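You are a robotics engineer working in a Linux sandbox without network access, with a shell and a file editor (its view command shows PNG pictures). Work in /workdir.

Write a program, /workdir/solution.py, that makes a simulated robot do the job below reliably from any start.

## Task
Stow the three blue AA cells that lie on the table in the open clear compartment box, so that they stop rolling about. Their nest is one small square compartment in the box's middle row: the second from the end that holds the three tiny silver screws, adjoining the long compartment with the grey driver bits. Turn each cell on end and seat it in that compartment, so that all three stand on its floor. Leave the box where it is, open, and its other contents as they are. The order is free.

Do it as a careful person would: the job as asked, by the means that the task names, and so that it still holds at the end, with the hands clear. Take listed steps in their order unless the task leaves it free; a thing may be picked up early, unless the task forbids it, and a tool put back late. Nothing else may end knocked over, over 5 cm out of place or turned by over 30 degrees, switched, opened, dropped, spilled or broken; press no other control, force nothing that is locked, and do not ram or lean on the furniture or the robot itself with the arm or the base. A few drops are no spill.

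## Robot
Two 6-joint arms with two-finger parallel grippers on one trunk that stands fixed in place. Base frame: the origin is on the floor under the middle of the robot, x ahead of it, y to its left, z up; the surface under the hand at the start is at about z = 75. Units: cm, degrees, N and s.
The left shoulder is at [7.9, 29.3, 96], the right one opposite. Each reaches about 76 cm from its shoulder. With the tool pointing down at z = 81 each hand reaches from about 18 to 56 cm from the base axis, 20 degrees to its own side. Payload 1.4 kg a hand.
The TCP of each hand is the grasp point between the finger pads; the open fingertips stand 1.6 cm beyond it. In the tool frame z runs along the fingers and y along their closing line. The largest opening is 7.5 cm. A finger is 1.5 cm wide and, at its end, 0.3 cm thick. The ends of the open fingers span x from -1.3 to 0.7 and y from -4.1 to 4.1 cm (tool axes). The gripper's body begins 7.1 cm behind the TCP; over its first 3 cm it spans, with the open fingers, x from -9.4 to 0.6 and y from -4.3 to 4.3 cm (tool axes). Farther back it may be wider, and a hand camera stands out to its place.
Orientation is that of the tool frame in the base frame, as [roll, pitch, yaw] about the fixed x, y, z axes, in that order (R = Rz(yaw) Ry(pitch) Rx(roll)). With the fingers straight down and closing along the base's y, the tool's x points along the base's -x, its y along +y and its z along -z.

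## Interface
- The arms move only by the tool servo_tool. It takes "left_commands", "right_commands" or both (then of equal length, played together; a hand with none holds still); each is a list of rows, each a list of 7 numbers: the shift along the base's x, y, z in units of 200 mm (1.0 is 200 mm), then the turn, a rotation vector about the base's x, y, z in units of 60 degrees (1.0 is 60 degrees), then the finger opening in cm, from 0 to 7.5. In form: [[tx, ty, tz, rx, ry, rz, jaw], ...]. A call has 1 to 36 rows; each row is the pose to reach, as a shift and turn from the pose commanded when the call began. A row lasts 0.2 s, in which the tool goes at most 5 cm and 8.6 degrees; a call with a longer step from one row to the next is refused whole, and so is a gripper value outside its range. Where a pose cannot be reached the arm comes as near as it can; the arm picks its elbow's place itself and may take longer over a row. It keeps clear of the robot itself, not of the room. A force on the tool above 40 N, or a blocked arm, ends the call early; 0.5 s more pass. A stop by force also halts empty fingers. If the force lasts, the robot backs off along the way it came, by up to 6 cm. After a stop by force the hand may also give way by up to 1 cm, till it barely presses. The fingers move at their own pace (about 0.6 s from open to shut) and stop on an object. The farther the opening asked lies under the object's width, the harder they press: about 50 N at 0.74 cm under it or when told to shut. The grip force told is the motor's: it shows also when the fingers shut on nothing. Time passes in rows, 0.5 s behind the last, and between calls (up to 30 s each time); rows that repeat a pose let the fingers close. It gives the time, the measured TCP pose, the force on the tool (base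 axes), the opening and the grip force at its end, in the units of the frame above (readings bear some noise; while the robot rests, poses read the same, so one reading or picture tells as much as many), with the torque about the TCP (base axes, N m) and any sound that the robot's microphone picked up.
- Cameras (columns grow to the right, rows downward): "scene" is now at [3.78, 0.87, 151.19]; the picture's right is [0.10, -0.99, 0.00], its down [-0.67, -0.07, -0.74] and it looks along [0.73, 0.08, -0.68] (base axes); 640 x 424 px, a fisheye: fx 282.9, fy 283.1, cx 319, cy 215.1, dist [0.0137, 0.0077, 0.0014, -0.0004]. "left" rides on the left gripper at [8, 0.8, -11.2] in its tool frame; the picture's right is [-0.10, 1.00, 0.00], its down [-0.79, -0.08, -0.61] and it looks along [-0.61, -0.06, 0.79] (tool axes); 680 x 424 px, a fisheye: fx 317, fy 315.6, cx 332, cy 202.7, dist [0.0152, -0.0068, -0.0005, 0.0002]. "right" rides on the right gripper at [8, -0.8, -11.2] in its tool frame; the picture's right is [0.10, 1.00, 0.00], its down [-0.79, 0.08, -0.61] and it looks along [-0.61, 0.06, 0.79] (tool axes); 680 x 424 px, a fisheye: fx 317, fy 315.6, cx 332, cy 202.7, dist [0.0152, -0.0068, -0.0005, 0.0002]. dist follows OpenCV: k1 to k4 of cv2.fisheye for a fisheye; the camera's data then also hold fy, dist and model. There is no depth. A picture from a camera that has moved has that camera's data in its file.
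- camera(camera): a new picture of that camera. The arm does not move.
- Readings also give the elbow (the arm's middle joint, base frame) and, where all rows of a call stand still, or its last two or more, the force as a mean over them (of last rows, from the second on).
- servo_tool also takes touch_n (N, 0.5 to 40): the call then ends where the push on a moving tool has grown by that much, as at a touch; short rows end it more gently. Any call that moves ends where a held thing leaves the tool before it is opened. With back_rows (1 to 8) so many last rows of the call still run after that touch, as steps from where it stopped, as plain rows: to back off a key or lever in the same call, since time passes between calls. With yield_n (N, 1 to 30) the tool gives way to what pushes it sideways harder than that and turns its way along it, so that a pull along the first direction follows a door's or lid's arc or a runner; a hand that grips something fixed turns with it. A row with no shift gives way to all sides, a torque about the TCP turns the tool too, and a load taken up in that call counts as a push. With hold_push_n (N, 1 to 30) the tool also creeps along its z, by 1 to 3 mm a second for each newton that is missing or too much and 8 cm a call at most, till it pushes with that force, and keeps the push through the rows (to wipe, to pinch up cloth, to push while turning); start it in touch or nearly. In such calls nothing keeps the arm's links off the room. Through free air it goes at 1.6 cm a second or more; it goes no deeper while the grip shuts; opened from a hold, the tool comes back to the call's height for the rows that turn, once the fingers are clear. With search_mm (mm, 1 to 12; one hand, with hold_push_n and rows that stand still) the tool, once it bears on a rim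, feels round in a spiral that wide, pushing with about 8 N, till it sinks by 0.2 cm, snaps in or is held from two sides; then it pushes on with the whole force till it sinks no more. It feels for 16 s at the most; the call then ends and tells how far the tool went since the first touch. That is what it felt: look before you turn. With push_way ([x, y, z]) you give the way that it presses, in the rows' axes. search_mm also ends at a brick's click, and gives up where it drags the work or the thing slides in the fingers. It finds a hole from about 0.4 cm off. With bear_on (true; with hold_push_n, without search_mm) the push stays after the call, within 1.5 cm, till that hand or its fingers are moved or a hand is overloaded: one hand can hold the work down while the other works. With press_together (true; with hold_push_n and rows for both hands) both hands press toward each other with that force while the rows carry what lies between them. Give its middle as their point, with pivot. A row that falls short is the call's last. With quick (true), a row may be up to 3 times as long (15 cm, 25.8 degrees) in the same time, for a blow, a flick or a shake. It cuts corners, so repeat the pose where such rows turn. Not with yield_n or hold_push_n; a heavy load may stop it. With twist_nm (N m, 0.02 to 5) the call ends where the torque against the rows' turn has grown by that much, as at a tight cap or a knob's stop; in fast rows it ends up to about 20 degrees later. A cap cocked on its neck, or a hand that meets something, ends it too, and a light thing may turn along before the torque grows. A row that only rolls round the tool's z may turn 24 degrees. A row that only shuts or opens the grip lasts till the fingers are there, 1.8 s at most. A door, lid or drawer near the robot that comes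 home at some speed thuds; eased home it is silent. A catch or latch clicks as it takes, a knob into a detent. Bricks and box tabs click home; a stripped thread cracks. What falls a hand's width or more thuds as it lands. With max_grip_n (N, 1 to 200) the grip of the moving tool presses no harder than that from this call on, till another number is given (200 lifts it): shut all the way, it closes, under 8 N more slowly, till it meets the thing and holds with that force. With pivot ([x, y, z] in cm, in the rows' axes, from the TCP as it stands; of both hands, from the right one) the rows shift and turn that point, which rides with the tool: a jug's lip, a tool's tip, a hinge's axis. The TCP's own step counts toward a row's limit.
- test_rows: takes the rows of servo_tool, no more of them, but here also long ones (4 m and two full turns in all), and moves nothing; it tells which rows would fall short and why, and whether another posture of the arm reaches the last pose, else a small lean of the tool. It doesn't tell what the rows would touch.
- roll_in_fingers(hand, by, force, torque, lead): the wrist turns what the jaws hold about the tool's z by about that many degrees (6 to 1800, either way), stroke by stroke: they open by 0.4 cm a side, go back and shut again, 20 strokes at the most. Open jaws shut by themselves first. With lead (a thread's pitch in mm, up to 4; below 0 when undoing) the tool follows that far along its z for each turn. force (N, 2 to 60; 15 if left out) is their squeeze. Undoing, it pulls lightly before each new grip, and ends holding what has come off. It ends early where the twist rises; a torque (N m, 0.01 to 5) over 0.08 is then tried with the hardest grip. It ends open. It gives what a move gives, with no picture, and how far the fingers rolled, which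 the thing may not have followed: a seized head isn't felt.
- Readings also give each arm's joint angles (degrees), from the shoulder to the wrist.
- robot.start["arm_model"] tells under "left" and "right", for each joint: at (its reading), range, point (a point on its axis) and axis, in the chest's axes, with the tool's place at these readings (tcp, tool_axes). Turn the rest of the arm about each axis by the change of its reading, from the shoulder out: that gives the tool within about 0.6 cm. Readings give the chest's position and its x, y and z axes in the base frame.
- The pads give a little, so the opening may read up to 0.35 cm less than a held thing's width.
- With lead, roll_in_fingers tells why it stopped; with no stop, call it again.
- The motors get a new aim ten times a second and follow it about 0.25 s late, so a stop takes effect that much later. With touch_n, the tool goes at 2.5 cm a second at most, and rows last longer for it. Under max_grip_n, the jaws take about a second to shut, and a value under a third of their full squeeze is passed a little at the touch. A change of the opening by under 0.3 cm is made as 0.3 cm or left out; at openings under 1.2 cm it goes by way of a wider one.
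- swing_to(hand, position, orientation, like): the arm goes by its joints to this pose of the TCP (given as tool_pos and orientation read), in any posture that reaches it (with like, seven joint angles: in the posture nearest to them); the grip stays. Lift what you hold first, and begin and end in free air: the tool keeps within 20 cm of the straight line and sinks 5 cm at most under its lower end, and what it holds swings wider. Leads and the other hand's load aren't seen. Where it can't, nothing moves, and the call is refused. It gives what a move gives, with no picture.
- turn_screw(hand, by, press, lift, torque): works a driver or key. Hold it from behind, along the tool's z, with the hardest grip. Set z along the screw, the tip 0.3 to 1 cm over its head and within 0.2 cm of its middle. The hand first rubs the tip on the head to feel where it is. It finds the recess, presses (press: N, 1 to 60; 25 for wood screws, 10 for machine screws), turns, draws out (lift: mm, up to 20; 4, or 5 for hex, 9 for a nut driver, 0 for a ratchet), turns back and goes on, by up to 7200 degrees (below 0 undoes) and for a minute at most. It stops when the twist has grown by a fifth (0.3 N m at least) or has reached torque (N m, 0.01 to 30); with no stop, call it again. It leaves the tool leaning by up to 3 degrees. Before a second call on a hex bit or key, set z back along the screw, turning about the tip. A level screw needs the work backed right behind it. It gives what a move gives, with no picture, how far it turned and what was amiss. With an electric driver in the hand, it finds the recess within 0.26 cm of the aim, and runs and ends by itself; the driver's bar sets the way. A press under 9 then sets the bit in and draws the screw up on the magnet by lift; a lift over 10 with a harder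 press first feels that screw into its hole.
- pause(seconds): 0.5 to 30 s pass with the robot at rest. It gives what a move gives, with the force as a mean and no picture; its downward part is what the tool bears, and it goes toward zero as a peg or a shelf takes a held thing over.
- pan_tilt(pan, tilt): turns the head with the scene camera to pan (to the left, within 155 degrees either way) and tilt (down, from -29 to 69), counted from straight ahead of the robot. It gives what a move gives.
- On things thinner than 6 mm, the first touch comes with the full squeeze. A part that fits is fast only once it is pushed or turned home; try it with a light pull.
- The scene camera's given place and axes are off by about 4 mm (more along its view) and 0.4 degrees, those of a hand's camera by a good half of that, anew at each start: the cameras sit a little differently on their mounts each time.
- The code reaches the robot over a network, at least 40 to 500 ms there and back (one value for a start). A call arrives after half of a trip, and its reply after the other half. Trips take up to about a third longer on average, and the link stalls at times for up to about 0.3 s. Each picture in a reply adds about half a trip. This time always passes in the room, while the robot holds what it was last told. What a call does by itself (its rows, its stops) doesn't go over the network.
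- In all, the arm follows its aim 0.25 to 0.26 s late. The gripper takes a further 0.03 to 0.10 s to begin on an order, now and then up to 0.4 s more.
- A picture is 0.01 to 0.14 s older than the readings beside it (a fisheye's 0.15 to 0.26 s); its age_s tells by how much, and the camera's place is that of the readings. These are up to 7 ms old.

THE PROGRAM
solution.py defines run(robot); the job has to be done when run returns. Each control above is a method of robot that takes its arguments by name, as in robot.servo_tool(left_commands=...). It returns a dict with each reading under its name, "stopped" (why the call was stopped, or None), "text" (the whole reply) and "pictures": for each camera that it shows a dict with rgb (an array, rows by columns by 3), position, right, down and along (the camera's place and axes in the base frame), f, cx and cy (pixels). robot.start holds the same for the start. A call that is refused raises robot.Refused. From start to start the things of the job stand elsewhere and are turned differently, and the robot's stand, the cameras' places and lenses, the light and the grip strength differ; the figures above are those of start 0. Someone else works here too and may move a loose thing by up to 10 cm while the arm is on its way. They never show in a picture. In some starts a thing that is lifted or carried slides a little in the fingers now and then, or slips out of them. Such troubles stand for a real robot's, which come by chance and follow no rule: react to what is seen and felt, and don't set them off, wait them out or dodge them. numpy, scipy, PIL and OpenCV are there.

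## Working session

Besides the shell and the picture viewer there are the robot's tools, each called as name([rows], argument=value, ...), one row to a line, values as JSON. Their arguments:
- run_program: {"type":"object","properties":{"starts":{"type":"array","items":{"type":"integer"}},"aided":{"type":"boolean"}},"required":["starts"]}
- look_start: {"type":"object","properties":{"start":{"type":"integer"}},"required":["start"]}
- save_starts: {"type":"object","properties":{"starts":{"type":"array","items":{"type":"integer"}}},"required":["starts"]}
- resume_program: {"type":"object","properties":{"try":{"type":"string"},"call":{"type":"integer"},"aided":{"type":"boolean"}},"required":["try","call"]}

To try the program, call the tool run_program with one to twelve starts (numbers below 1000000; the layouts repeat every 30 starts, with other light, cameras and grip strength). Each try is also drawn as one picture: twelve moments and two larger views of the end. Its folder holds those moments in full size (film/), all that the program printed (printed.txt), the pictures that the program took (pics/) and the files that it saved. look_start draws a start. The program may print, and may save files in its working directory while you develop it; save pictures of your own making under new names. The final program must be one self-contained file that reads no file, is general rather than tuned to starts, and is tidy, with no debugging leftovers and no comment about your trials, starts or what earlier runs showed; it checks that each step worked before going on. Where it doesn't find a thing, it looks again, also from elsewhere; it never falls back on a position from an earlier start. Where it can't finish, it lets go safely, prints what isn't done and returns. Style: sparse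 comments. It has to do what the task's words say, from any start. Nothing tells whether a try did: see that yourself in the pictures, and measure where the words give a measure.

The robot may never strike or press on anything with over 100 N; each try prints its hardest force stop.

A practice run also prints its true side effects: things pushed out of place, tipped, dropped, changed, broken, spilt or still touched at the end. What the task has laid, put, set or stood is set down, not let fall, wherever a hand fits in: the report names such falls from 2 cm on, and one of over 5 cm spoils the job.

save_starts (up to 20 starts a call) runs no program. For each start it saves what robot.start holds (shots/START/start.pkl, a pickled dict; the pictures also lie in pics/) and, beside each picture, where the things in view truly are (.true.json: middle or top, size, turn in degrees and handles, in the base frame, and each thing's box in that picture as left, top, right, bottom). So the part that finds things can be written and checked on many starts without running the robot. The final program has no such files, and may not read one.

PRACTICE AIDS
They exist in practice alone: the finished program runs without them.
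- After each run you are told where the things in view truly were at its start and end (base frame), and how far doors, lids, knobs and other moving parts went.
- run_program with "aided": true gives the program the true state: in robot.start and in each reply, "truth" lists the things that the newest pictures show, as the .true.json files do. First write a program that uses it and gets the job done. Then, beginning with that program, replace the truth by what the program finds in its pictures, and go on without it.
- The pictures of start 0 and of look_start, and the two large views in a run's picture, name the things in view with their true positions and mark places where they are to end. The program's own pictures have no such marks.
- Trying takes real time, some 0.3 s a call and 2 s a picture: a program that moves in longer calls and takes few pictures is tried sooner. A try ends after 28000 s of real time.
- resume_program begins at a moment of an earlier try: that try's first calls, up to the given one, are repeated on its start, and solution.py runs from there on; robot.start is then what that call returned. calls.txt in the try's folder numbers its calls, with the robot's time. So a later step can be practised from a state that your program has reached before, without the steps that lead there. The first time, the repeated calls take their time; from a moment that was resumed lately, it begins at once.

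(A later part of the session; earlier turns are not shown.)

```bash
cd /workdir && wc -l src/* && cat src/a_vision.py
```

```text
  453 src/a_vision.py
  288 src/b_arm.py
  622 src/c_task.py
   86 src/z_debug.py
 1449 total
"""Stand three AA cells in one compartment of a clear box.

A lying cell is brought round if need be, taken aslant, turned on end and stood on the table.
The right hand then takes it by its top and seats it. Both arms are calibrated on the box's rims.
"""
from contextlib import suppress
from functools import partial
from itertools import product

import cv2
import numpy as np
from scipy.optimize import least_squares
from scipy.spatial.transform import Rotation as Rot

UP = np.array([0.0, 0.0, 1.0])
TABLE = 75.0

# Cell: radius, half length, and the blue stretch along its axis (the plus end is positive).
RADIUS, HALF, BLUE = 0.71, 2.5, (-2.48, 1.4)
SHRINK = 0.6

# Box frame: origin under its middle, x towards the hinge, heights as in the base frame.
RIM, DIVIDER, FLOOR = 78.9, 78.64, 75.2
BOX_HALF = np.array([9.1, 13.2])
WALLS_X, WALLS_Y = (-8.43, -0.917, 3.317, 6.776), (-13.11, -8.694, -4.347, 0, 4.347, 8.694, 13.11)
NEST, NEST_HALF = np.array([1.2, -6.52]), np.array([2.04, 2.1])


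def rot(degrees):
    return Rot.from_rotvec(degrees, degrees=True).as_matrix()


def turn(R):
    return Rot.from_matrix(R).as_rotvec(degrees=True)


def unit(v):
    return v / np.linalg.norm(v, axis=-1, keepdims=True)


def heading(yaw):
    return np.array([np.cos(np.radians(yaw)), np.sin(np.radians(yaw)), 0.0])


def bearing(v):
    return np.degrees(np.arctan2(v[1], v[0]))


def wrap(angle):
    return (angle + 180) % 360 - 180


def level(p, z):
    return np.array([p[0], p[1], z], float)


def apart(a, b):
    return np.hypot(a[0] - b[0], a[1] - b[1])


def sample(image, uv):
    return cv2.remap(image, uv[..., 0].astype(np.float32), uv[..., 1].astype(np.float32), cv2.INTER_LINEAR)


class View:
    """A fisheye picture with its camera's place p and axes R."""

    def __init__(self, picture):
        self.rgb = np.asarray(picture['rgb'], np.float32)
        self.p = np.array(picture['position'], float)
        self.R = Rot.from_matrix(np.array([picture[k] for k in ('right', 'down', 'along')]).T).as_matrix()
        self.f = np.array([picture['f'], picture['fy']])
        self.c = np.array([picture['cx'], picture['cy']])
        self.k = np.r_[np.array(picture['dist'])[::-1], 1]
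        self.size = np.array(self.rgb.shape[1::-1])
        self.gray = self.rgb.mean(2)
        self.hidden = np.zeros(self.gray.shape, np.uint8)
        bright = self.gray > np.percentile(self.gray, 75)
        self.white = np.median(self.rgb[bright], axis=0)
        r, _, b = np.moveaxis(cv2.GaussianBlur(self.rgb / self.white, (0, 0), 0.6), 2, 0)
        self.glare = cv2.dilate(((b > 1.3) & (r > 1)).astype(np.uint8), np.ones((3, 3)))
        self.blue = ((b - r) / (b + r + 0.25) * (1 - self.glare)).astype(np.float32)
        self.blue_and_dark = np.dstack([self.blue, -cv2.GaussianBlur(np.log(self.gray + 20), (0, 0), 0.7)])

    def project(self, points, p=None, R=None):
        X = (points - (self.p if p is None else p)) @ (self.R if R is None else R)
        r = np.hypot(X[..., 0], X[..., 1]) + 1e-9
        t = np.arctan2(r, X[..., 2])
        return X[..., :2] * (t * np.polyval(self.k, t * t) / r)[..., None] * self.f + self.c

    def rays(self, uv):
        m = (np.asarray(uv, float) - self.c) / self.f
        t = r = np.linalg.norm(m, axis=-1, keepdims=True) + 1e-9
        for _ in range(4):
            t = r / np.polyval(self.k, t * t)
        return np.concatenate([m * np.sin(t) / r, np.cos(t)], -1) @ self.R.T

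    def ground(self, uv, z):
        d = self.rays(uv)
        return self.p + d * (z - self.p[2]) / np.minimum(d[..., 2:], -1e-3)

    def inside(self, uv):
        return ((uv > 2) & (uv < self.size - 3)).all(-1)

    def curvature(self, sigma):
        """Second derivatives of the log brightness, blanked round dark things and the hand."""
        g = cv2.GaussianBlur(np.log(self.gray + 8), (0, 0), sigma)
        H = np.dstack([cv2.Sobel(g, -1, 2, 0, ksize=1), cv2.Sobel(g, -1, 1, 1, ksize=1) / 2,
                       cv2.Sobel(g, -1, 0, 2, ksize=1)])
        lit = (cv2.GaussianBlur(self.gray, (0, 0), 1) > 0.42 * self.white.mean()) > self.hidden
        return H * cv2.erode(lit.astype(np.uint8), np.ones((7, 7), np.uint8))[..., None] * sigma ** 2


def ridge(H, uv, normal):
    h, a, b = sample(H, uv), normal[..., 0], normal[..., 1]
    return -(h[..., 0] * a * a + h[..., 1] * a * b + h[..., 2] * b * b)


class Box:
    def __init__(self, x, y, yaw):
        self.p, self.yaw, self.R = np.array([x, y, 0.0]), yaw, rot(UP * yaw)

    def world(self, points):
        return np.asarray(points, float) @ self.R.T + self.p

    def local(self, points):
        return (np.asarray(points, float) - self.p) @ self.R

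    def gap(self, points):
        """Level distance from the walls, negative inside."""
        d = np.abs(self.local(points)[..., :2]) - BOX_HALF
        return np.linalg.norm(np.maximum(d, 0), axis=-1) + np.minimum(d.max(-1), 0)

    def room(self, points, spot):
        """How far points are above the walls, or else inside the compartment that a spot is in."""
        at, margins = self.local(points), []
        for walls, values, middle in zip((WALLS_X, WALLS_Y), at.T, self.local(spot)):
            i = np.clip(np.searchsorted(walls, middle), 1, len(walls) - 1)
            margins += [values - walls[i - 1], walls[i] - values]
        return np.maximum(np.min(margins, axis=0), at[:, 2] - np.where(self.gap(points) > -0.7, RIM, DIVIDER)) - 0.08

    def rims(self):
        """Points and directions along the top edges of walls and dividers."""
        rows = [(x, y, RIM if x < -8 else DIVIDER, 0, 1, 0) for x in WALLS_X for y in np.arange(-12.8, 13, 0.4)]
        rows += [(x, y, DIVIDER, 1, 0, 0) for y in WALLS_Y[1:-1] for x in np.arange(-8.1, 6.7, 0.4)]
        rows += [(x, y, RIM, 1, 0, 0) for y in WALLS_Y[::6] for x in np.arange(-8.1, 9, 0.4)]
        rows = np.array(rows)
        return self.world(rows[:, :3]), rows[:, 3:] @ self.R.T


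def across(view, points, directions, p=None, R=None):
    uv = view.project(points, p, R)
    t = unit(view.project(points + 0.05 * directions, p, R) - uv)
    return uv, np.stack([-t[..., 1], t[..., 0]], -1)


def find_box(view):
    """Search the table for a grey rectangle with a grid, cables at its back and hardware at its front."""
    step = 0.25
    x, y = np.meshgrid(np.arange(-14, 14.1, step), np.arange(-17, 17.1, step), indexing='ij')
    shade = 0.16 * ((x > -10.7) & (x < 8.7) & (abs(y) < 13.2))
    shade += 0.25 * ((abs(x - 6.3) < 1.1) & (y > -12.5) & (y < 7.6)) + 0.13 * ((abs(x + 7.4) < 1.1) & (abs(y - 2.3) < 9.6))
    shade -= 0.12 * ((abs(x + 0.8) < 7.6) & (abs(y) < 9) & (abs((y + 2.17) % 4.347 - 2.17) < 0.2))
    axis = np.arange(-45, 45, step)
    grid = np.stack(np.meshgrid(axis, axis, DIVIDER, indexing='ij'), -1)[:, :, 0]

    def band_pass(image, valid):
        image, valid = (image * valid).astype(np.float32), valid.astype(np.float32)
        mean = cv2.GaussianBlur(image, (0, 0), 14) / (cv2.GaussianBlur(valid, (0, 0), 14) + 1e-3)
        return cv2.GaussianBlur(np.clip(image - mean, -0.25, 0.15) * valid, (0, 0), 1)

    pattern = band_pass(-shade, np.ones_like(shade))
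    pattern -= pattern.mean()

    def best_at(yaw):
        frame = Box(60, 0, yaw)
        top = sample(view.gray, view.project(frame.world(grid))) / view.white.mean()
        dark = cv2.morphologyEx((top < 0.5).astype(np.uint8), cv2.MORPH_OPEN, np.ones((11, 11)))
        top = band_pass(np.log(top + 0.02), 1 - cv2.dilate(dark, np.ones((9, 9))))
        score = cv2.matchTemplate(top, pattern, cv2.TM_CCOEFF_NORMED) * np.sqrt(
            np.clip(cv2.matchTemplate(top, pattern, cv2.TM_CCORR) / (pattern ** 2).sum(), 0, 0.7) / 0.7)
        at = np.array(np.unravel_index(score.argmax(), score.shape)) * step - [31, 28]
        return score.max(), *frame.world([*at, 0])[:2], yaw

    rough = max(best_at(yaw) for yaw in range(-42, 43, 3))[-1]
    score, *pose = max(best_at(rough + d) for d in np.arange(-2, 2.1, 0.5))
    return Box(*pose), score


def pixel_jacobian(view, points, p, R):
    uv = view.project(points, p, R)
    return np.stack([view.project(points, p + e[:3], rot(e[3:]) @ R) - uv for e in np.eye(6) * 1e-3], -1) * 1e3


def locate_camera(view, box, cov):
    """Fit the camera's pose to the box's rims, within cov of the view's own. Returns the share that matches, p, R, information."""
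    points, directions = box.rims()
    uv, normal = across(view, points, directions)
    seen = np.flatnonzero(view.inside(uv))[::2]
    if len(seen) < 30:
        return 0.0, view.p, view.R, None
    fine, coarse = view.curvature(1.3), view.curvature(2.0)
    uv, normal, root = uv[seen], normal[seen], np.linalg.cholesky(cov)
    J = pixel_jacobian(view, points[seen], view.p, view.R) @ root
    _, gain, axes = np.linalg.svd(np.einsum('pi,pij->pj', normal, J) / np.sqrt(len(seen)), full_matrices=False)

    def merit(Z):
        moved = uv + (Z @ J.reshape(-1, 6).T).reshape(len(Z), -1, 2)
        return np.clip(ridge(coarse, moved, normal), -0.01, 0.03).sum(1) - 0.02 * (Z ** 2).sum(1)

    rng = np.random.default_rng(0)
    Z = rng.normal(size=(int(np.clip(300 * gain[0], 600, 12000)), 6)) * 1.2
    value = merit(Z)
    for step, keep in ((2.5, 200), (2, 100), (1.5, 60), (1.2, 40), (1, 30), (0.7, 30)):
        Z = Z[np.argsort(-value)[:keep]]
        trial = Z[:, None] + (rng.normal(size=(keep, 30, 6)) * np.minimum(step / gain / 1.5, 0.7)) @ axes
        trial[:, 0] = Z
        values = merit(trial.reshape(-1, 6)).reshape(keep, -1)
        Z, value = trial[np.arange(keep), values.argmax(1)], values.max(1)
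    seeds = []
    for z in Z[np.argsort(-value)]:
        if all(np.linalg.norm(gain * (axes @ (z - other))) > 2.5 for other in seeds):
            seeds.append(z)

    def refine(x):
        p, R, prior = view.p + x[:3], rot(x[3:]) @ view.R, 0.3 * np.linalg.inv(cov)
        for width in (5, 4, 3, 2, 2):
            uv, normal = across(view, points, directions, p, R)
            s = np.arange(-width, width + 0.01, 0.25)
            profile = ridge(fine, uv[:, None] + s[:, None] * normal[:, None], normal[:, None])
            j = (profile * np.exp(-0.5 * (s / width) ** 2)).argmax(1)
            peak = profile[np.arange(len(j)), j]
            weight = trust = np.clip(peak / 0.03, 0, 1) * (peak > 0.006) * (np.abs(s[j]) < width)
            A = np.einsum('pi,pij->pj', normal, pixel_jacobian(view, points, p, R))
            for _ in range(4):
                N = A.T @ (A * weight[:, None])
                x = np.linalg.solve(N + prior, A.T @ (weight * s[j]) + prior @ np.r_[view.p - p, turn(view.R @ R.T)])
                weight = trust / (1 + ((s[j] - A @ x) / (0.4 * width)) ** 2) ** 2
            p, R = p + x[:3], rot(x[3:]) @ R
        uv, normal = across(view, points, directions, p, R)
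        response = np.clip(ridge(fine, uv[None], normal), -0.01, 0.04) / 0.04
        return response.sum(), np.count_nonzero(response), p, R, N / 0.3 ** 2

    fits = [refine(root @ z) for z in seeds[:4]]
    p, R = max(fits, key=lambda fit: fit[0])[2:4]
    if cov[1, 1] > 0.5:
        fits += [refine(np.r_[p - view.p + side * box.R[:, 1], turn(R @ view.R.T)]) for side in (-4.347, 4.347)]
    total, count, p, R, information = max(fits, key=lambda fit: fit[0])
    return total / max(count, 250), p, R, information


def fingertip(view, guess):
    """Pixel of a dark fingertip that points up the picture, near the guess."""
    u, v = np.round(guess).astype(int)
    patch = cv2.resize(view.gray[v - 25:v + 45, u - 30:u + 30], None, fx=4, fy=4, interpolation=cv2.INTER_CUBIC)
    dark, light = np.percentile(patch[-60:], 25), np.median(patch[:100])
    mask = cv2.morphologyEx((patch < 0.55 * dark + 0.45 * light).astype(np.uint8), cv2.MORPH_OPEN, np.ones((5, 5)))
    labels = cv2.connectedComponents(mask)[1]
    if light < 2 * dark or not labels[-1].any():
        return np.array([np.nan, np.nan])
    rows, cols = np.nonzero(labels == np.bincount(labels[-1][labels[-1] > 0]).argmax())
    return np.array([cols[rows < rows.min() + 20].mean(), rows.min() - 0.5]) / 4 - 0.375 + [u - 30, v - 25]


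class Cell:
    """Middle p, axis a towards the plus end, and how badly the picture fitted."""

    def __init__(self, p, a=UP, misfit=0.0):
        self.p, self.a, self.misfit = np.array(p, float), unit(np.array(a, float)), misfit
        self.evidence, self.seen_by, self.doubted = 0.0, None, False

    @property
    def lean(self):
        return np.degrees(np.arccos(min(1, abs(self.a[2]))))

    def distance(self, points):
        """From the axis; the ends count as rounded."""
        offset = points - self.p
        return np.linalg.norm(offset - np.clip(offset @ self.a, -2.1, 2.1)[..., None] * self.a, axis=-1)


def reach_down(a):
    """How far a cell with axis a reaches below its middle."""
    return HALF * np.abs(a[..., 2]) + RADIUS * np.linalg.norm(a[..., :2], axis=-1)


def patches(mask, fewest, most):
    """Pixels (column, row) of each connected part of a mask with so many pixels."""
    count, labels, stats, _ = cv2.connectedComponentsWithStats(mask)
    return [np.argwhere(labels == i)[:, ::-1] for i in range(1, count) if fewest < stats[i, 4] < most]


def blue_specks(view):
    """Small patches of a head picture that are darker and bluer than what is round them."""
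    shade = view.gray / (cv2.medianBlur(view.gray.astype(np.uint8), 25) + 1.0)
    tint = view.blue - cv2.medianBlur(np.clip(128 + 250 * view.blue, 0, 255).astype(np.uint8), 25) / 250 + 128 / 250
    mask = cv2.morphologyEx(((shade < 0.6) | (tint > 0.13)).astype(np.uint8), cv2.MORPH_CLOSE, np.ones((3, 3)))
    return [uv for uv in patches(mask, 10, 170) if tint.T[tuple(uv.T)].max() > 0.135 and shade.T[tuple(uv.T)].min() < 0.55]


def blue_blobs(view, distance):
    """Blue patches of a hand picture that could be part of a cell at about that distance."""
    scale = view.f[0] / distance
    peak = cv2.dilate(cv2.GaussianBlur(view.blue, (0, 0), 0.07 * scale), np.ones((int(5 * scale) | 1,) * 2))
    mask = ((view.blue > 0.45 * np.minimum(peak, 0.5)) & (peak > 0.2)).astype(np.uint8)
    mask = cv2.morphologyEx(mask, cv2.MORPH_OPEN, np.ones((int(0.12 * scale) | 1,) * 2))
    mask = cv2.morphologyEx(mask, cv2.MORPH_CLOSE, np.ones((int(1.1 * scale) | 1,) * 2))
    return patches(mask, 0.5 * scale ** 2, 30 * scale ** 2)


def render(view, rays, cell, shrink=0.0):
    """Soft masks along the given rays: the cell's blue and its whole outline."""
    offset = view.p - cell.p
    pixel = np.linalg.norm(offset) / view.f[0]
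    cos, side = rays @ cell.a, np.cross(rays, cell.a)
    sin = np.linalg.norm(side, axis=1) + 1e-6
    miss = np.abs(side @ offset) / sin
    closest = (offset @ cell.a - (rays @ offset) * cos) / sin ** 2
    chord = cos / sin * np.sqrt(np.maximum(RADIUS ** 2 - miss ** 2, 0))

    def soft(*margins):
        return np.prod([0.5 + 0.5 * np.tanh(m / pixel - shrink) for m in margins], axis=0)

    return (soft(RADIUS - miss, (closest - chord - BLUE[0]) * sin, (BLUE[1] - closest + chord) * sin),
            soft(RADIUS - miss, (HALF + np.abs(chord) - np.abs(closest)) * sin))


def window(view, cells, margin):
    """Rows, columns and rays round the cells, and how blue each pixel is next to the bluest there."""
    uv = view.project(np.array([cell.p + end * cell.a for cell in cells for end in (-2, 2)]))
    reach = (RADIUS + margin) * view.f[0] / np.linalg.norm(cells[0].p - view.p)
    low = np.clip(uv.min(0) - reach, 0, view.size - 2).astype(int)
    high = np.clip(uv.max(0) + reach, low + 2, view.size).astype(int)
    uv = np.stack(np.meshgrid(np.arange(low[0], high[0]), np.arange(low[1], high[1])), -1).reshape(-1, 2)
    blue = view.blue[uv[:, 1], uv[:, 0]]
    peak = np.clip(np.percentile(blue, 97), 0.25, 0.5)
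    return uv[:, 1], uv[:, 0], view.rays(uv), np.clip(blue / peak / 0.3 - 1, 0, 1)


def fit_cell(view, build, spread):
    """Fit the cell build(x) to the blue of the picture; x is expected within spread of zero."""
    first = build(np.zeros(len(spread)))
    rows, cols, rays, seen = window(view, [first], 1.2)
    clear = 1 - view.glare[rows, cols]
    # Print and highlights leave holes within a patch's outline.
    holes = np.zeros_like(view.glare)
    for blob in blue_blobs(view, np.linalg.norm(first.p - view.p)):
        cv2.fillConvexPoly(holes, cv2.convexHull(blob.astype(np.int32)), 1)
    missing = 1 - 0.85 * holes[rows, cols]

    def mismatch(z):
        blue = render(view, rays, build(z[:-1] * spread), SHRINK + 0.3 * z[-1])[0]
        return np.where(blue > seen, missing, 1) * (blue - seen) * clear

    def residual(z):
        error = mismatch(z)
        return np.r_[error / np.sqrt(1 + (error / 0.7) ** 2), 1.5 * z]

    z = least_squares(residual, np.zeros(len(spread) + 1), method='lm', max_nfev=40 * len(spread), ftol=1e-4).x
    cell = build(z[:-1] * spread)
    cell.misfit = render(view, rays, cell, -6)[1] @ np.abs(mismatch(z)) / (render(view, rays, cell)[0] @ clear + 1)
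    return cell


def shows(view, cell):
    """Whether the blue of the picture is where this cell would have it."""
    _, _, rays, seen = window(view, [cell], 1.0)
    near, around = (render(view, rays, cell, -margin)[1] @ seen for margin in (5, 20))
    return near > max(0.08 * render(view, rays, cell)[0].sum(), 0.75 * around)


def band_evidence(view, cell):
    """Positive if the silver band shows at the cell's plus end rather than at the other; and the cell turned round."""
    other = Cell(cell.p + sum(BLUE) * cell.a, -cell.a)
    rows, cols, rays, _ = window(view, [cell, other], 1.0)
    g = np.log(view.gray + 20)
    texture = np.abs(cv2.GaussianBlur(g, (0, 0), 0.9) - cv2.GaussianBlur(g, (0, 0), 2.0))[rows, cols]
    energy = []
    for one, two in ((cell, other), (other, cell)):
        only = render(view, rays, one, -1)[1] * (1 - render(view, rays, two, -5)[1])
        energy.append((only * texture).sum() / (only.sum() + 1e-6) + 1e-3)
    return np.log(energy[0] / energy[1]), other


def outline_marks():
    """Points and outward steps round a cell's blue (18), band (4) and end (12); the camera is towards -y."""
    ring, sides = np.array([heading(a) for a in range(15, 360, 30)]), (heading(0), heading(180))
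    marks = [(RADIUS * s + z * UP, s) for z in np.linspace(-2.1, 1.1, 5) for s in sides]
    marks += [(RADIUS * s + z * UP, 1.6 * np.sign(z) * UP) for z in BLUE for s in ring[7:11]]
    marks += [(RADIUS * s + z * UP, s) for z in (1.7, 2.2) for s in sides]
    marks += [(RADIUS * s, 0.7 * s) for s in ring]
    return np.array(marks).transpose(1, 0, 2)


def likeness(views, p, a, tolerance=0.12):
    """From 0 to 1, how well the views show cells with middles p and axes a, also through the box's walls."""
    (points, outward), total = outline_marks(), 0
    centres = np.repeat(p[:, None], len(points), 1)
    centres[:, 22:] += (HALF - 0.08) * (np.sign(a[:, 2:]) * a)[:, None]
    for view in views:
        side = unit(np.cross(p - view.p, a))
        axes = np.stack([side, np.cross(a, side), a], 1)
        inner, outer = (sample(view.blue_and_dark, view.project(centres + (points + d * outward) @ axes))
                        for d in (-tolerance, tolerance))
        contrast = (inner - outer) / [0.08, 0.3]
        signed, edge = np.clip(contrast, -0.5, 1), np.minimum(np.abs(contrast * [1, 2]).max(-1), 1)
        bluest = np.minimum(np.sort(inner[:, :18, 0])[:, -3:].mean(1) / 0.18, 1)
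        total += (0.3 * signed[:, :18, 0].mean(1) + 0.2 * signed[:, :14, 1].mean(1) + 0.15 * bluest
                  + 0.1 * edge[:, 18:22].mean(1) + 0.25 * edge[:, 22:].mean(1))
    return total / len(views)


def read_cell(view, blob):
    """The lying and the standing cell on the table that best explain a blue patch."""
    spot = view.ground(blob, TABLE + RADIUS)
    middle = spot.mean(0)
    yaw = bearing(np.linalg.svd(spot[:, :2] - middle[:2], full_matrices=False)[2][0])
    lying = Cell(middle - sum(BLUE) / 2 * heading(yaw), heading(yaw))
    for _ in range(2):
        first = lying
        lying = fit_cell(view, lambda x: Cell(level(first.p, middle[2]) + x[:3], rot(UP * x[3]) @ first.a), [1, 1, 0.1, 20])
        evidence, flipped = band_evidence(view, lying)
        if evidence > 0:
            break
        flipped.misfit, lying = lying.misfit, flipped
    lying.evidence = abs(evidence)

    def standing(up):
        at = level(view.ground(blob, TABLE + HALF + up * sum(BLUE) / 2).mean(0), TABLE + HALF)
        cell = fit_cell(view, lambda x: Cell(at + x, up * UP), [1, 1, 0.05])
        return likeness([view], cell.p[None], cell.a[None])[0] + 0.02 * up, cell

    return lying, max(standing(1), standing(-1), key=lambda option: option[0])[1]


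def find_in_box(views, box, found, expected):
    """The likeliest cell in the box besides those found, and its score. An expected pose needs less evidence."""
    rng = np.random.default_rng(0)
    p = box.world(rng.uniform([-8, -13, 0], [7, 13, 0], (30000, 3)))
    a = unit(rng.normal(size=p.shape) * [1, 1, 1.5])
    p[:, 2] = FLOOR + reach_down(a) + rng.exponential(0.5, len(p))
    for tolerance, keep in ((0.5, 400), (0.45, 200), (0.35, 100), (0.3, 60), (0.2, 40), (0.2, 20), (0.12, 10), (0.12, 1)):
        p, a = np.vstack([p] + [cell.p for cell in expected]), np.vstack([a] + [cell.a for cell in expected])
        p[:, 2] = np.maximum(p[:, 2], FLOOR - 0.1 + reach_down(a))
        value = likeness(views, p, a, tolerance)
        value += 0.12 * np.any([(np.linalg.norm(p - cell.p, axis=1) < 0.8) & (a @ cell.a > 0.99) for cell in expected], axis=0)
        for cell, station in product(found, range(-2, 3)):
            value[cell.distance(p + station * a) < 1.15] = 0
        best = np.argsort(-value)[:keep]
        p, a = np.r_[p[best], p[best] + sum(BLUE) * a[best]], np.r_[a[best], -a[best]]
        steps = tolerance * rng.normal(size=(2, len(p), 25, 3)) * (np.arange(25) > 0)[:, None]
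        p, a = (p[:, None] + 0.6 * steps[0]).reshape(-1, 3), unit(a[:, None] + 0.35 * steps[1]).reshape(-1, 3)
    return Cell(p[0], a[0]), value.max()
```

```bash
cd /workdir && cat src/b_arm.py; cat src/z_debug.py
```

```text
class Trouble(Exception):
    """A step did not work out."""


def tool(yaw, tilt):
    """Hand axes: jaws close level, fingers lean forward along yaw by tilt, the camera is behind."""
    return Rot.from_euler('ZY', [yaw, 180 - tilt], degrees=True).as_matrix()


def spread_about(lever, cm, degrees):
    """Covariance of a camera pose that is unsure by a shift and by a turn about a point at -lever."""
    M = np.eye(6)
    M[:3, 3:] = np.radians(np.cross(np.eye(3), lever).T)
    return M @ np.diag([cm ** 2] * 3 + [degrees ** 2] * 3) @ M.T


TIP = np.array([0.6, 0.0, 1.6])
FINGER = np.array([(0.6, 0, 1.6), (0.6, 0.3, 1.6), (0.6, 0.8, -1.2), (0.6, 1.8, -4), (0.6, 3, -6.5), (0.6, 0, -6.5),
                   (-1.3, 0, 1.0), (-3, 0, -1.2), (-8, 0, -6.5)])
JOINTS = [0, 1, 3, 4, 5, 6]
WIDE = 7.5
# The servo is unsteady with the elbow nearly straight.
ELBOW = (38, 152)

# Per joint, in degrees: backlash, error not worth a correction, and lead needed against friction.
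PLAY = np.array([0.17, 0, 0, 0.04, 0.09, 0.03])
SLACK = np.array([0.04, 0.06, 0.08, 0.1, 0.15, 0.25])
LEAD_UP = np.array([0.2, 0.55, 0.3, 0.15, 0.4, 0.35]) + PLAY
LEAD_DOWN = np.array([0.2, 0.8, 0.3, 0.25, 0.35, 0.3]) + PLAY

# Error model: joint offsets, joint sag, base shift, base turn, camera turn.
ERROR_MEAN = np.r_[np.zeros(6), 0, 0.2, 0.7, 1.3, 1.3, 0, np.zeros(9)]
ERROR_SPREAD = np.r_[1.5, 2, 2, 3.5, 3.5, 3.5, 0.01, 0.5, 0.5, 0.6, 0.8, 0.01, 1.5, 1.5, 0.8, 0.4, 1.2, 1.2, [0.25] * 3]


class Arm:
    def __init__(self, robot, name):
        self.robot, self.name, self.side = robot, name, 1 if name == 'left' else -1
        start = robot.start
        model, chest, origin = start['arm_model'][name], np.array(start['chest axes']).T, start['chest position']
        self.zero, self.limits = np.array(model['at'])[JOINTS], np.array(model['range'])[JOINTS]
        self.points = np.array(model['point'])[JOINTS] @ chest.T + origin
        self.axes = unit(np.array(model['axis'])[JOINTS] @ chest.T)
        self.tcp = chest @ model['tcp'] + origin, Rot.from_matrix(chest @ np.array(model['tool_axes']).T).as_matrix()
        self.shoulder = self.points[0]
        self.error, self.fixes, self.tips = ERROR_MEAN.copy(), [], []
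        self.motor, self.play, self.command, self.jaw = self.zero, np.zeros(6), self.zero, WIDE
        self.read(start)
        view, (p, R) = View(start['pictures'][name]), self.chain(self.motor)[:2]
        self.mount, self.mount_R = (view.p - p) @ R, R.T @ view.R
        self.mount_shift, self.trail = np.zeros(3), []

    def chain(self, q):
        """Nominal TCP pose, joint axes and joint points."""
        R, t, axes, points = np.eye(3), np.zeros(3), np.zeros((6, 3)), np.zeros((6, 3))
        for i, step in enumerate(rot(self.axes * (q - self.zero)[:, None])):
            axes[i], points[i] = R @ self.axes[i], R @ self.points[i] + t
            t, R = t + R @ (self.points[i] - step @ self.points[i]), R @ step
        return R @ self.tcp[0] + t, R @ self.tcp[1], axes, points

    def load(self, q):
        p, _, axes, points = self.chain(q)
        return (np.cross((points[5] + p) / 2 - points, -UP) * axes).sum(1) / 40

    def pose(self, q=None):
        """The TCP's true pose as far as the error model knows it."""
        q = (self.q if q is None else q) + self.error[:6]
        p, R = self.chain(q + self.error[6:12] * self.load(q))[:2]
        base = rot(self.error[15:18])
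        return self.shoulder + self.error[12:15] + base @ (p - self.shoulder), base @ R

    def camera_pose(self, q):
        p, R = self.pose(q)
        skew = rot(self.error[18:])
        return p + R @ (TIP + skew @ (self.mount + self.mount_shift - TIP)), R @ skew @ self.mount_R

    def solve(self, p, R, seed=None, margin=2.5):
        """Joint angles for a true pose, or None."""
        base = rot(self.error[15:18])
        p, R = self.shoulder + (p - self.shoulder - self.error[12:15]) @ base, base.T @ R
        q = (self.zero if seed is None else seed) + self.error[:6]
        for _ in range(30):
            at, axes_now, axes, points = self.chain(q)
            miss = np.r_[p - at, np.radians(20 * turn(R @ axes_now.T))]
            if np.linalg.norm(miss) < 0.005:
                q = q - self.error[6:12] * self.load(q - self.error[6:12] * self.load(q)) - self.error[:6]
                free = min((q - self.limits[:, 0]).min(), (self.limits[:, 1] - q).min(), q[2] - ELBOW[0], ELBOW[1] - q[2])
                return q if free > margin else None
            J = np.vstack([np.cross(axes, at - points).T, 20 * axes.T])
            step = np.degrees(np.linalg.solve(J.T @ J + 0.3 * np.eye(6), J.T @ miss))
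            q = np.clip(q + step * min(1, 25 / np.abs(step).max()), self.limits[:, 0] - 8, self.limits[:, 1] + 8)
        return None

    def read(self, reply):
        """Take over the readings; the finer pose reading sharpens the rounded joint angles."""
        q = np.array(reply[self.name + '_joint angles'])[JOINTS]
        p, R, axes, points = self.chain(q)
        told = Rot.from_euler('xyz', reply[self.name + '_orientation'], degrees=True).as_matrix()
        A = np.vstack([np.radians(np.cross(axes, p - points).T) * 7, axes.T, np.eye(6)])
        q = q + np.linalg.lstsq(A, np.r_[(reply[self.name + '_tool_pos'] - p) * 7, turn(told @ R.T), np.zeros(6)], rcond=None)[0]
        self.play = np.clip(self.play - (q - self.motor), -PLAY, PLAY)
        self.motor, self.q, self.opening = q, q + self.play, reply[self.name + '_opening']

    def stride(self, a, b):
        """How many rows the step between two joint poses needs."""
        (p0, R0), (p1, R1) = self.chain(a)[:2], self.chain(b)[:2]
        return max(np.linalg.norm(p1 - p0) / 4.5, np.linalg.norm(turn(R1 @ R0.T)) / 8, np.abs(b - a).max() / 8)

    def send(self, commands):
        steps = []
        for a, b in zip([self.command] + commands, commands):
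            steps += list(np.linspace(a, b, int(self.stride(a, b)) + 2)[1:])
        for first in range(0, len(steps), 36):
            batch, (p0, R0) = steps[first:first + 36], self.chain(self.command)[:2]
            poses = [self.chain(q)[:2] for q in batch]
            rows = [np.r_[(p - p0) / 20, turn(R @ R0.T) / 60, self.jaw].tolist() for p, R in poses]
            reply = self.robot.servo_tool(**{self.name + '_commands': rows})
            self.read(reply)
            self.command = batch[-1]
            if reply['stopped'] or 'out of reach' in reply['text']:
                self.command = self.motor
                raise Trouble(f"the {self.name} arm stopped: {reply['stopped'] or 'out of reach'}")

    def follow(self, path, rest=0, slack=SLACK):
        """Run through joint poses, leading each joint by its friction."""
        at, command, commands = self.q, self.command, []
        for q in path:
            step = q - at
            command = np.where(step > slack, np.maximum(q + LEAD_UP, command + 0.6 * step),
                               np.where(step < -slack, np.minimum(q - LEAD_DOWN, command + 0.6 * step), command))
            command = np.clip(command, q - LEAD_DOWN - 1, q + LEAD_UP + 1)
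            at = np.where(np.abs(step) > slack, q, at)
            commands.append(command)
        self.trail += path
        self.send(commands + commands[-1:] * rest)

    def settle(self, q, within, at_most):
        for _ in range(3):
            if np.linalg.norm(self.pose()[0] - self.pose(q)[0]) < within:
                return
            self.follow([q])
        miss = np.linalg.norm(self.pose()[0] - self.pose(q)[0])
        if miss > within + 0.1:
            self.relax()
        if miss > at_most:
            raise Trouble(f'something is in the way of the {self.name} hand')

    def relax(self):
        self.send([self.motor + (LEAD_UP - LEAD_DOWN) / 2])

    def line(self, p, R, step=2.5, start=None):
        """Joint poses along a straight line, or None."""
        q = self.q if start is None else start
        (p0, R0), path = self.pose(q), []
        angle = turn(R @ R0.T)
        count = int(max(np.linalg.norm(p - p0) / step, np.linalg.norm(angle) / min(2 * step, 5))) + 1
        for t in np.arange(1, count + 1) / count:
            q = self.solve(p0 + t * (p - p0), rot(t * angle) @ R0, q, margin=1)
            if q is None:
                return None
            path.append(q)
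        return path

    def sweep(self, start, end):
        """Joint poses along a joint-space line."""
        probes = np.linspace(start, end, 5)
        return list(np.linspace(start, end, int(5.5 * max(map(self.stride, probes, probes[1:]))) + 2)[1:])

    def move(self, p, R, step=2.5, within=None, at_most=0.5):
        path = self.line(p, R, step)
        if path is None:
            raise Trouble(f'the {self.name} arm cannot reach {np.round(p, 1)}')
        self.follow(path)
        if within:
            self.settle(path[-1], within, at_most)

    def rise(self, height, step=1.5):
        """Go up, and also inwards where the reach ends."""
        p, R = self.pose()
        for inwards in (0, 0.3, 0.8, 1.5):
            path = self.line(p + height * (UP + inwards * unit(level(self.shoulder - p, 0))), R, step)
            if path:
                return self.follow(path)
        raise Trouble(f'the {self.name} arm cannot rise')

    def creep(self, p, R):
        """Go to a pose in short steps; False as soon as the hand is held off its line."""
        path = self.line(p, R, 0.55)
        for q in path or []:
            for allowed in (0.3, 0.35, 0.45):
                self.follow([q])
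                if np.linalg.norm(self.pose()[0] - self.pose(q)[0]) < allowed:
                    break
            else:
                return False
        return path is not None

    def touch_down(self, p, R, start=0.9):
        """Lower from start above p until the hand is held up, then take the pressure off."""
        for i, height in enumerate(np.r_[np.arange(start, 0.4, -0.4), np.arange(0.2, -1.2, -0.25)]):
            path = self.line(p + height * UP, R, step=0.4)
            if path is None:
                break
            self.follow(path, slack=SLACK * (1 if i < 2 else np.array([3, 1, 1, 1, 3, 3])))
            if i and self.pose()[0][2] - p[2] - height > 0.33:
                self.relax()
                return self.pose()[0][2] - p[2]
        raise Trouble('nothing was felt under the cell')

    def grip(self, opening):
        self.jaw = opening
        self.send([self.command] * 2)
        self.trail = [self.q]

    def holding(self):
        return self.jaw == 0 and self.opening > 0.9

    def swing(self, q):
        """Go by the joints; this also makes the commanded pose known again."""
        p, R = self.chain(q)[:2]
        self.read(self.robot.swing_to(hand=self.name, position=p.tolist(), like=np.insert(q, 2, 0).tolist(),
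                                      orientation=Rot.from_matrix(R).as_euler('xyz', degrees=True).tolist()))
        self.command = q

    def look(self):
        """A hand picture, taken at rest, with the camera's pose as the error model has it."""
        p0, R0, axes, points = self.chain(self.motor)
        last = p0 + R0 @ self.mount
        for _ in range(4):
            view = View(self.robot.camera(camera=self.name)['pictures'][self.name])
            if np.linalg.norm(view.p - last) < 0.25:
                break
            last = view.p
        R = view.R @ self.mount_R.T
        J = np.vstack([np.radians(np.cross(axes, p0 - points).T) * 7, axes.T, 0.3 * np.eye(6)])
        shift = np.r_[(view.p - R @ self.mount - p0) * 7, turn(R @ R0.T), np.zeros(6)]
        self.motor = self.motor + np.linalg.lstsq(J, shift, rcond=None)[0]
        view.q = self.q = self.motor + self.play
        for side in (1, -1):
            finger = (FINGER + [0, self.opening / 2, 0]) * [1, side, 1]
            outline = view.project(finger, self.mount + self.mount_shift, self.mount_R)
            cv2.fillConvexPoly(view.hidden, cv2.convexHull(outline.astype(np.int32)), 1)
        view.p, view.R = self.camera_pose(view.q)
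        return view

    def note_fingertips(self, view):
        """Place the camera on the hand by where it sees the open fingertips."""
        view.p, view.R = self.mount, self.mount_R
        tips = TIP + np.outer([-1, 1], [0, self.opening / 2 + 0.11, 0])
        off_ray = [np.eye(3) - np.outer(d, d) for d in view.rays([fingertip(view, uv) for uv in view.project(tips)])]
        A, b = np.vstack(off_ray), np.concatenate([M @ (tip - self.mount) for M, tip in zip(off_ray, tips)])
        if np.isfinite(A).all():
            shift = np.linalg.lstsq(A, b, rcond=None)[0]
            if np.linalg.norm(A @ shift - b) < 0.06 and np.linalg.norm(shift) < 1.3:
                self.tips.append(shift)
                self.mount_shift = np.median(self.tips, axis=0)
        view.p, view.R = self.camera_pose(view.q)

    def sight(self, view, box, cm, degrees):
        """The camera's pose as the box's rims give it: (q, p, R, information, score)."""
        view.p, view.R = self.camera_pose(view.q)
        score, p, R, information = locate_camera(view, box, spread_about(view.p - self.pose(view.q)[0], cm, degrees))
        return view.q, p, R, information, score

    def calibrate(self, trust_last=False):
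        """Fit the error model to all fixes; the last one may be made to hold exactly."""
        for doubt in (30, 10, 4, 2.5, 2.5) if not trust_last else (2.5, 2.5):
            N, b = np.diag(ERROR_SPREAD ** -2), (ERROR_MEAN - self.error) / ERROR_SPREAD ** 2
            for fix in self.fixes:
                q, p, R, information, _ = fix
                at, axes_now = self.camera_pose(q)
                tcp, hand, axes, points = self.chain(q + self.error[:6])

                def turning(directions, about):
                    return np.vstack([np.radians(np.cross(directions, at - about).T), directions.T])

                joints = turning(axes, points)
                J = np.hstack([joints, joints * self.load(q + self.error[:6]), np.eye(6, 3),
                               turning(np.eye(3), self.shoulder), turning(hand.T, tcp + hand @ TIP)])
                exact = trust_last and fix is self.fixes[-1]
                noise = np.diag([0.07 ** 2] * 3 + [0.15 ** 2] * 3) * (0.01 if exact else 1)
                W = np.linalg.inv(np.linalg.inv(information + 1e-3 * np.eye(6)) + noise)
                miss = np.r_[p - at, turn(R @ axes_now.T)]
                W = W if exact else W / (1 + miss @ W @ miss / (6 * doubt ** 2)) ** 2
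                N, b = N + J.T @ W @ J, b + J.T @ W @ miss
            self.error = self.error + np.linalg.solve(N, b)


# ---------------- debug harness ----------------
import pickle as _pk, traceback as _tb, time as _tm
_L = {'log': [], 'txt': [], 'truth': None, 'n': 0, 't': 0, 'calls': []}
np.set_printoptions(suppress=True, precision=2, linewidth=200)
def _say(*a): _L['txt'].append('[%d %.0fs] ' % (_L['n'], _L['t']) + ' '.join(str(x) for x in a))
class _Rb:
    def __init__(s, r): s._r = r; s.start = r.start; s.Refused = r.Refused; s._tr(r.start)
    def _tr(s, rep):
        t = rep.get('truth')
        if t:
            t = t['things'] if isinstance(t, dict) else t
            _L['truth'] = [x for x in t if x['name'] in ('aa battery', 'compartment box')]
    def __getattr__(s, n):
        f = getattr(s._r, n)
        def g(**k):
            rep = f(**k); _L['n'] += 1; _L['t'] = rep.get('time_s', _L['t']); s._tr(rep)
            if n == 'camera':
                pic = dict(rep['pictures'][k['camera']]); pic['rgb'] = cv2.imencode('.png', pic['rgb'])[1]
                _L['log'].append({'n': _L['n'], 'cam': k['camera'], 'pic': pic, 'truth': _L['truth']})
            elif rep.get('stopped') or 'reach' in rep.get('text', '') or 'sound' in rep.get('text', '').lower():
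                _say('REPLY', rep.get('stopped'), [l for l in rep['text'].split('\n') if 'reach' in l or 'sound' in l.lower()])
            return rep
        return g
def _off():
    b = [t for t in _L['truth'] or [] if t['name'] == 'compartment box']
    if b: _L['off'] = np.array(b[0]['centre']) * [1, 1, 0], b[0]['yaw'] - 90
    return _L.get('off')
def _true(p):
    o = _off(); job = _L['job']
    if not o: return ''
    fr = Box(o[0][0], o[0][1], o[1]); T = [t for t in _L['truth'] if t['name'] == 'aa battery']
    if not T: return ''
    w = fr.world(job.box.local(p)); t = min(T, key=lambda t: np.linalg.norm(w - t['centre']))
    return 'err %s yaw %s tilt %s' % (w - t['centre'], t['yaw'], t['tilt'])
def _wrap(cls, name, after=None, before=None):
    f = getattr(cls, name)
    def g(s, *a, **k):
        if before: before(s, *a)
        r = f(s, *a, **k)
        if after: after(s, r, *a)
        return r
    setattr(cls, name, g)
def _desc(c): return 'loc %s yaw %.0f lean %.0f%s mis %.2f ev %.1f' % (_L['job'].box.local(c.p), bearing(-c.a), c.lean, '-' * int(c.a[2] < -0.7), c.misfit or 0, c.evidence)
def _mark(s, view): _L['log'][-1].update(p=view.p, R=view.R, tool=s.pose(view.q), box=_L['job'].box.__dict__, q=view.q)
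_wrap(Arm, 'look', lambda s, r: _mark(s, r))
_wrap(Arm, 'send', lambda s, r, c: _L['calls'].append((_L['n'], s.name, len(c), s.command.copy(), s.motor.copy(), s.pose(), s.opening)))
_wrap(Arm, 'grip', lambda s, r, o: _say('grip', o, s.opening, 'tip', _L['job'].box.local(s.pose()[0] + s.pose()[1] @ TIP)))
_wrap(Arm, 'touch_down', lambda s, r, p, R: _say('down', s.pose()[0] - p))
_wrap(Job, 'survey', lambda s, r: _say('survey', s.box.p, s.box.yaw, [s.box.local(c.p)[:2] for c in s.loose]))
_wrap(Job, 'ready', lambda s, r, arm: _L.pop('cal') and _say('cal', arm.name, np.array([f[4] for f in arm.fixes]), arm.mount_shift, len(arm.tips)), lambda s, arm: _L.update(cal=not arm.fixes))
def _obs(s, r, arm, c): _say('obs', arm.name[0], 'off %.1f' % r, _desc(c), _true(c.p)); _L['log'][-1]['cells'] = [(c.p, c.a)]
_wrap(Job, 'observe', _obs)
_wrap(Arm, 'sight', lambda s, r, *a: _L.update(sight=r))
def _fix(s, r, arm, *a):
    _say('  fix %.2f' % _L['sight'][4], r.p - _L['log'][-1]['p'], turn(r.R @ _L['log'][-1]['R'].T)); _mark(arm, r)
_wrap(Job, 'look', _fix)
_refit = refit_held
def refit_held(view, p, R, g):
    r = _refit(view, p, R, g); c = Cell(p + R @ r.p, R @ r.a, r.misfit)
    _say('held', r.p, 'd', r.p - g.p, 'tilt %.1f' % upright_tilt(r), _desc(c), _true(c.p)); _L['log'][-1]['cells'] = [(c.p, c.a)]
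    return r
_find = find_in_box
def find_in_box(views, box, found, expected):
    c, v = _find(views, box, found, expected); _L['found'].append((c, v))
    if not found:
        for e in _L['log'][-len(views):]: e['audit'] = ('a%d' % _L['n'], 0, [])
    return c, v
def _ver(s, r, *a):
    for c, v in _L['found']: _say('seated' if c in s.seated else 'NOTE stray' if c in s.strays else 'NOTE rejected', s.box.local(c.p) - [*NEST, 0], 'lean %.0f%s dir %.0f score %.2f' % (c.lean, '+' if c.a[2] > 0 else '-', bearing(c.a * c.a[2]), v), _true(c.p))
    for e in _L['log'][-3:]: e['cells'] = [(c.p, c.a) for c, v in _L['found']]
_wrap(Job, 'check_box', _ver, lambda s, *a: _L.update(found=[]))
_wrap(Job, 'plan_retrieval', lambda s, r: _say('NOTE retrieve', r[0].name, s.box.local(r[1].p), 'att', np.array(attitude(r[3])), 'tip', s.box.local(r[2] + r[3] @ TIP), r[4], 'room %.2f' % s.box.room(r[2] + finger_points(r[4]) @ r[3].T, r[2] + r[3] @ TIP).min()))
_wrap(Arm, 'touch_down', before=lambda s, p, R: _say('carry', s.name[0], _L['job'].box.local(p), 'yaw %.0f tilt %.0f' % attitude(R)))
_wrap(Job, 'plan_seat', lambda s, r: _say('plan', s.box.local(r[0])[:2] - NEST, s.box.local(r[1])[:2] - NEST, r[2:]))
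_wrap(Arm, 'creep', lambda s, r, p, R: _say('creep' if r else 'NOTE creep blocked', s.pose()[0] - p, 'J3 %.0f' % s.q[2]))
_wrap(Job, '__init__', lambda s, r, rb: _L.update(job=s))
_run, _print = run, print
def print(*a): _say('PRINT', *a); _print(*a)
def run(robot):
    t0 = _tm.process_time()
    try: _run(_Rb(robot))
    except Exception: _say(_tb.format_exc()); _print(_tb.format_exc()[-600:])
    _print('seated', len(_L['job'].seated)); _say('end cpu %.0f' % (_tm.process_time() - t0))
    open('dbg.txt', 'w').write('\n'.join(_L['txt']) + '\n'); _pk.dump({k: _L[k] for k in ('log', 'calls')}, open('log.pkl', 'wb'))
```

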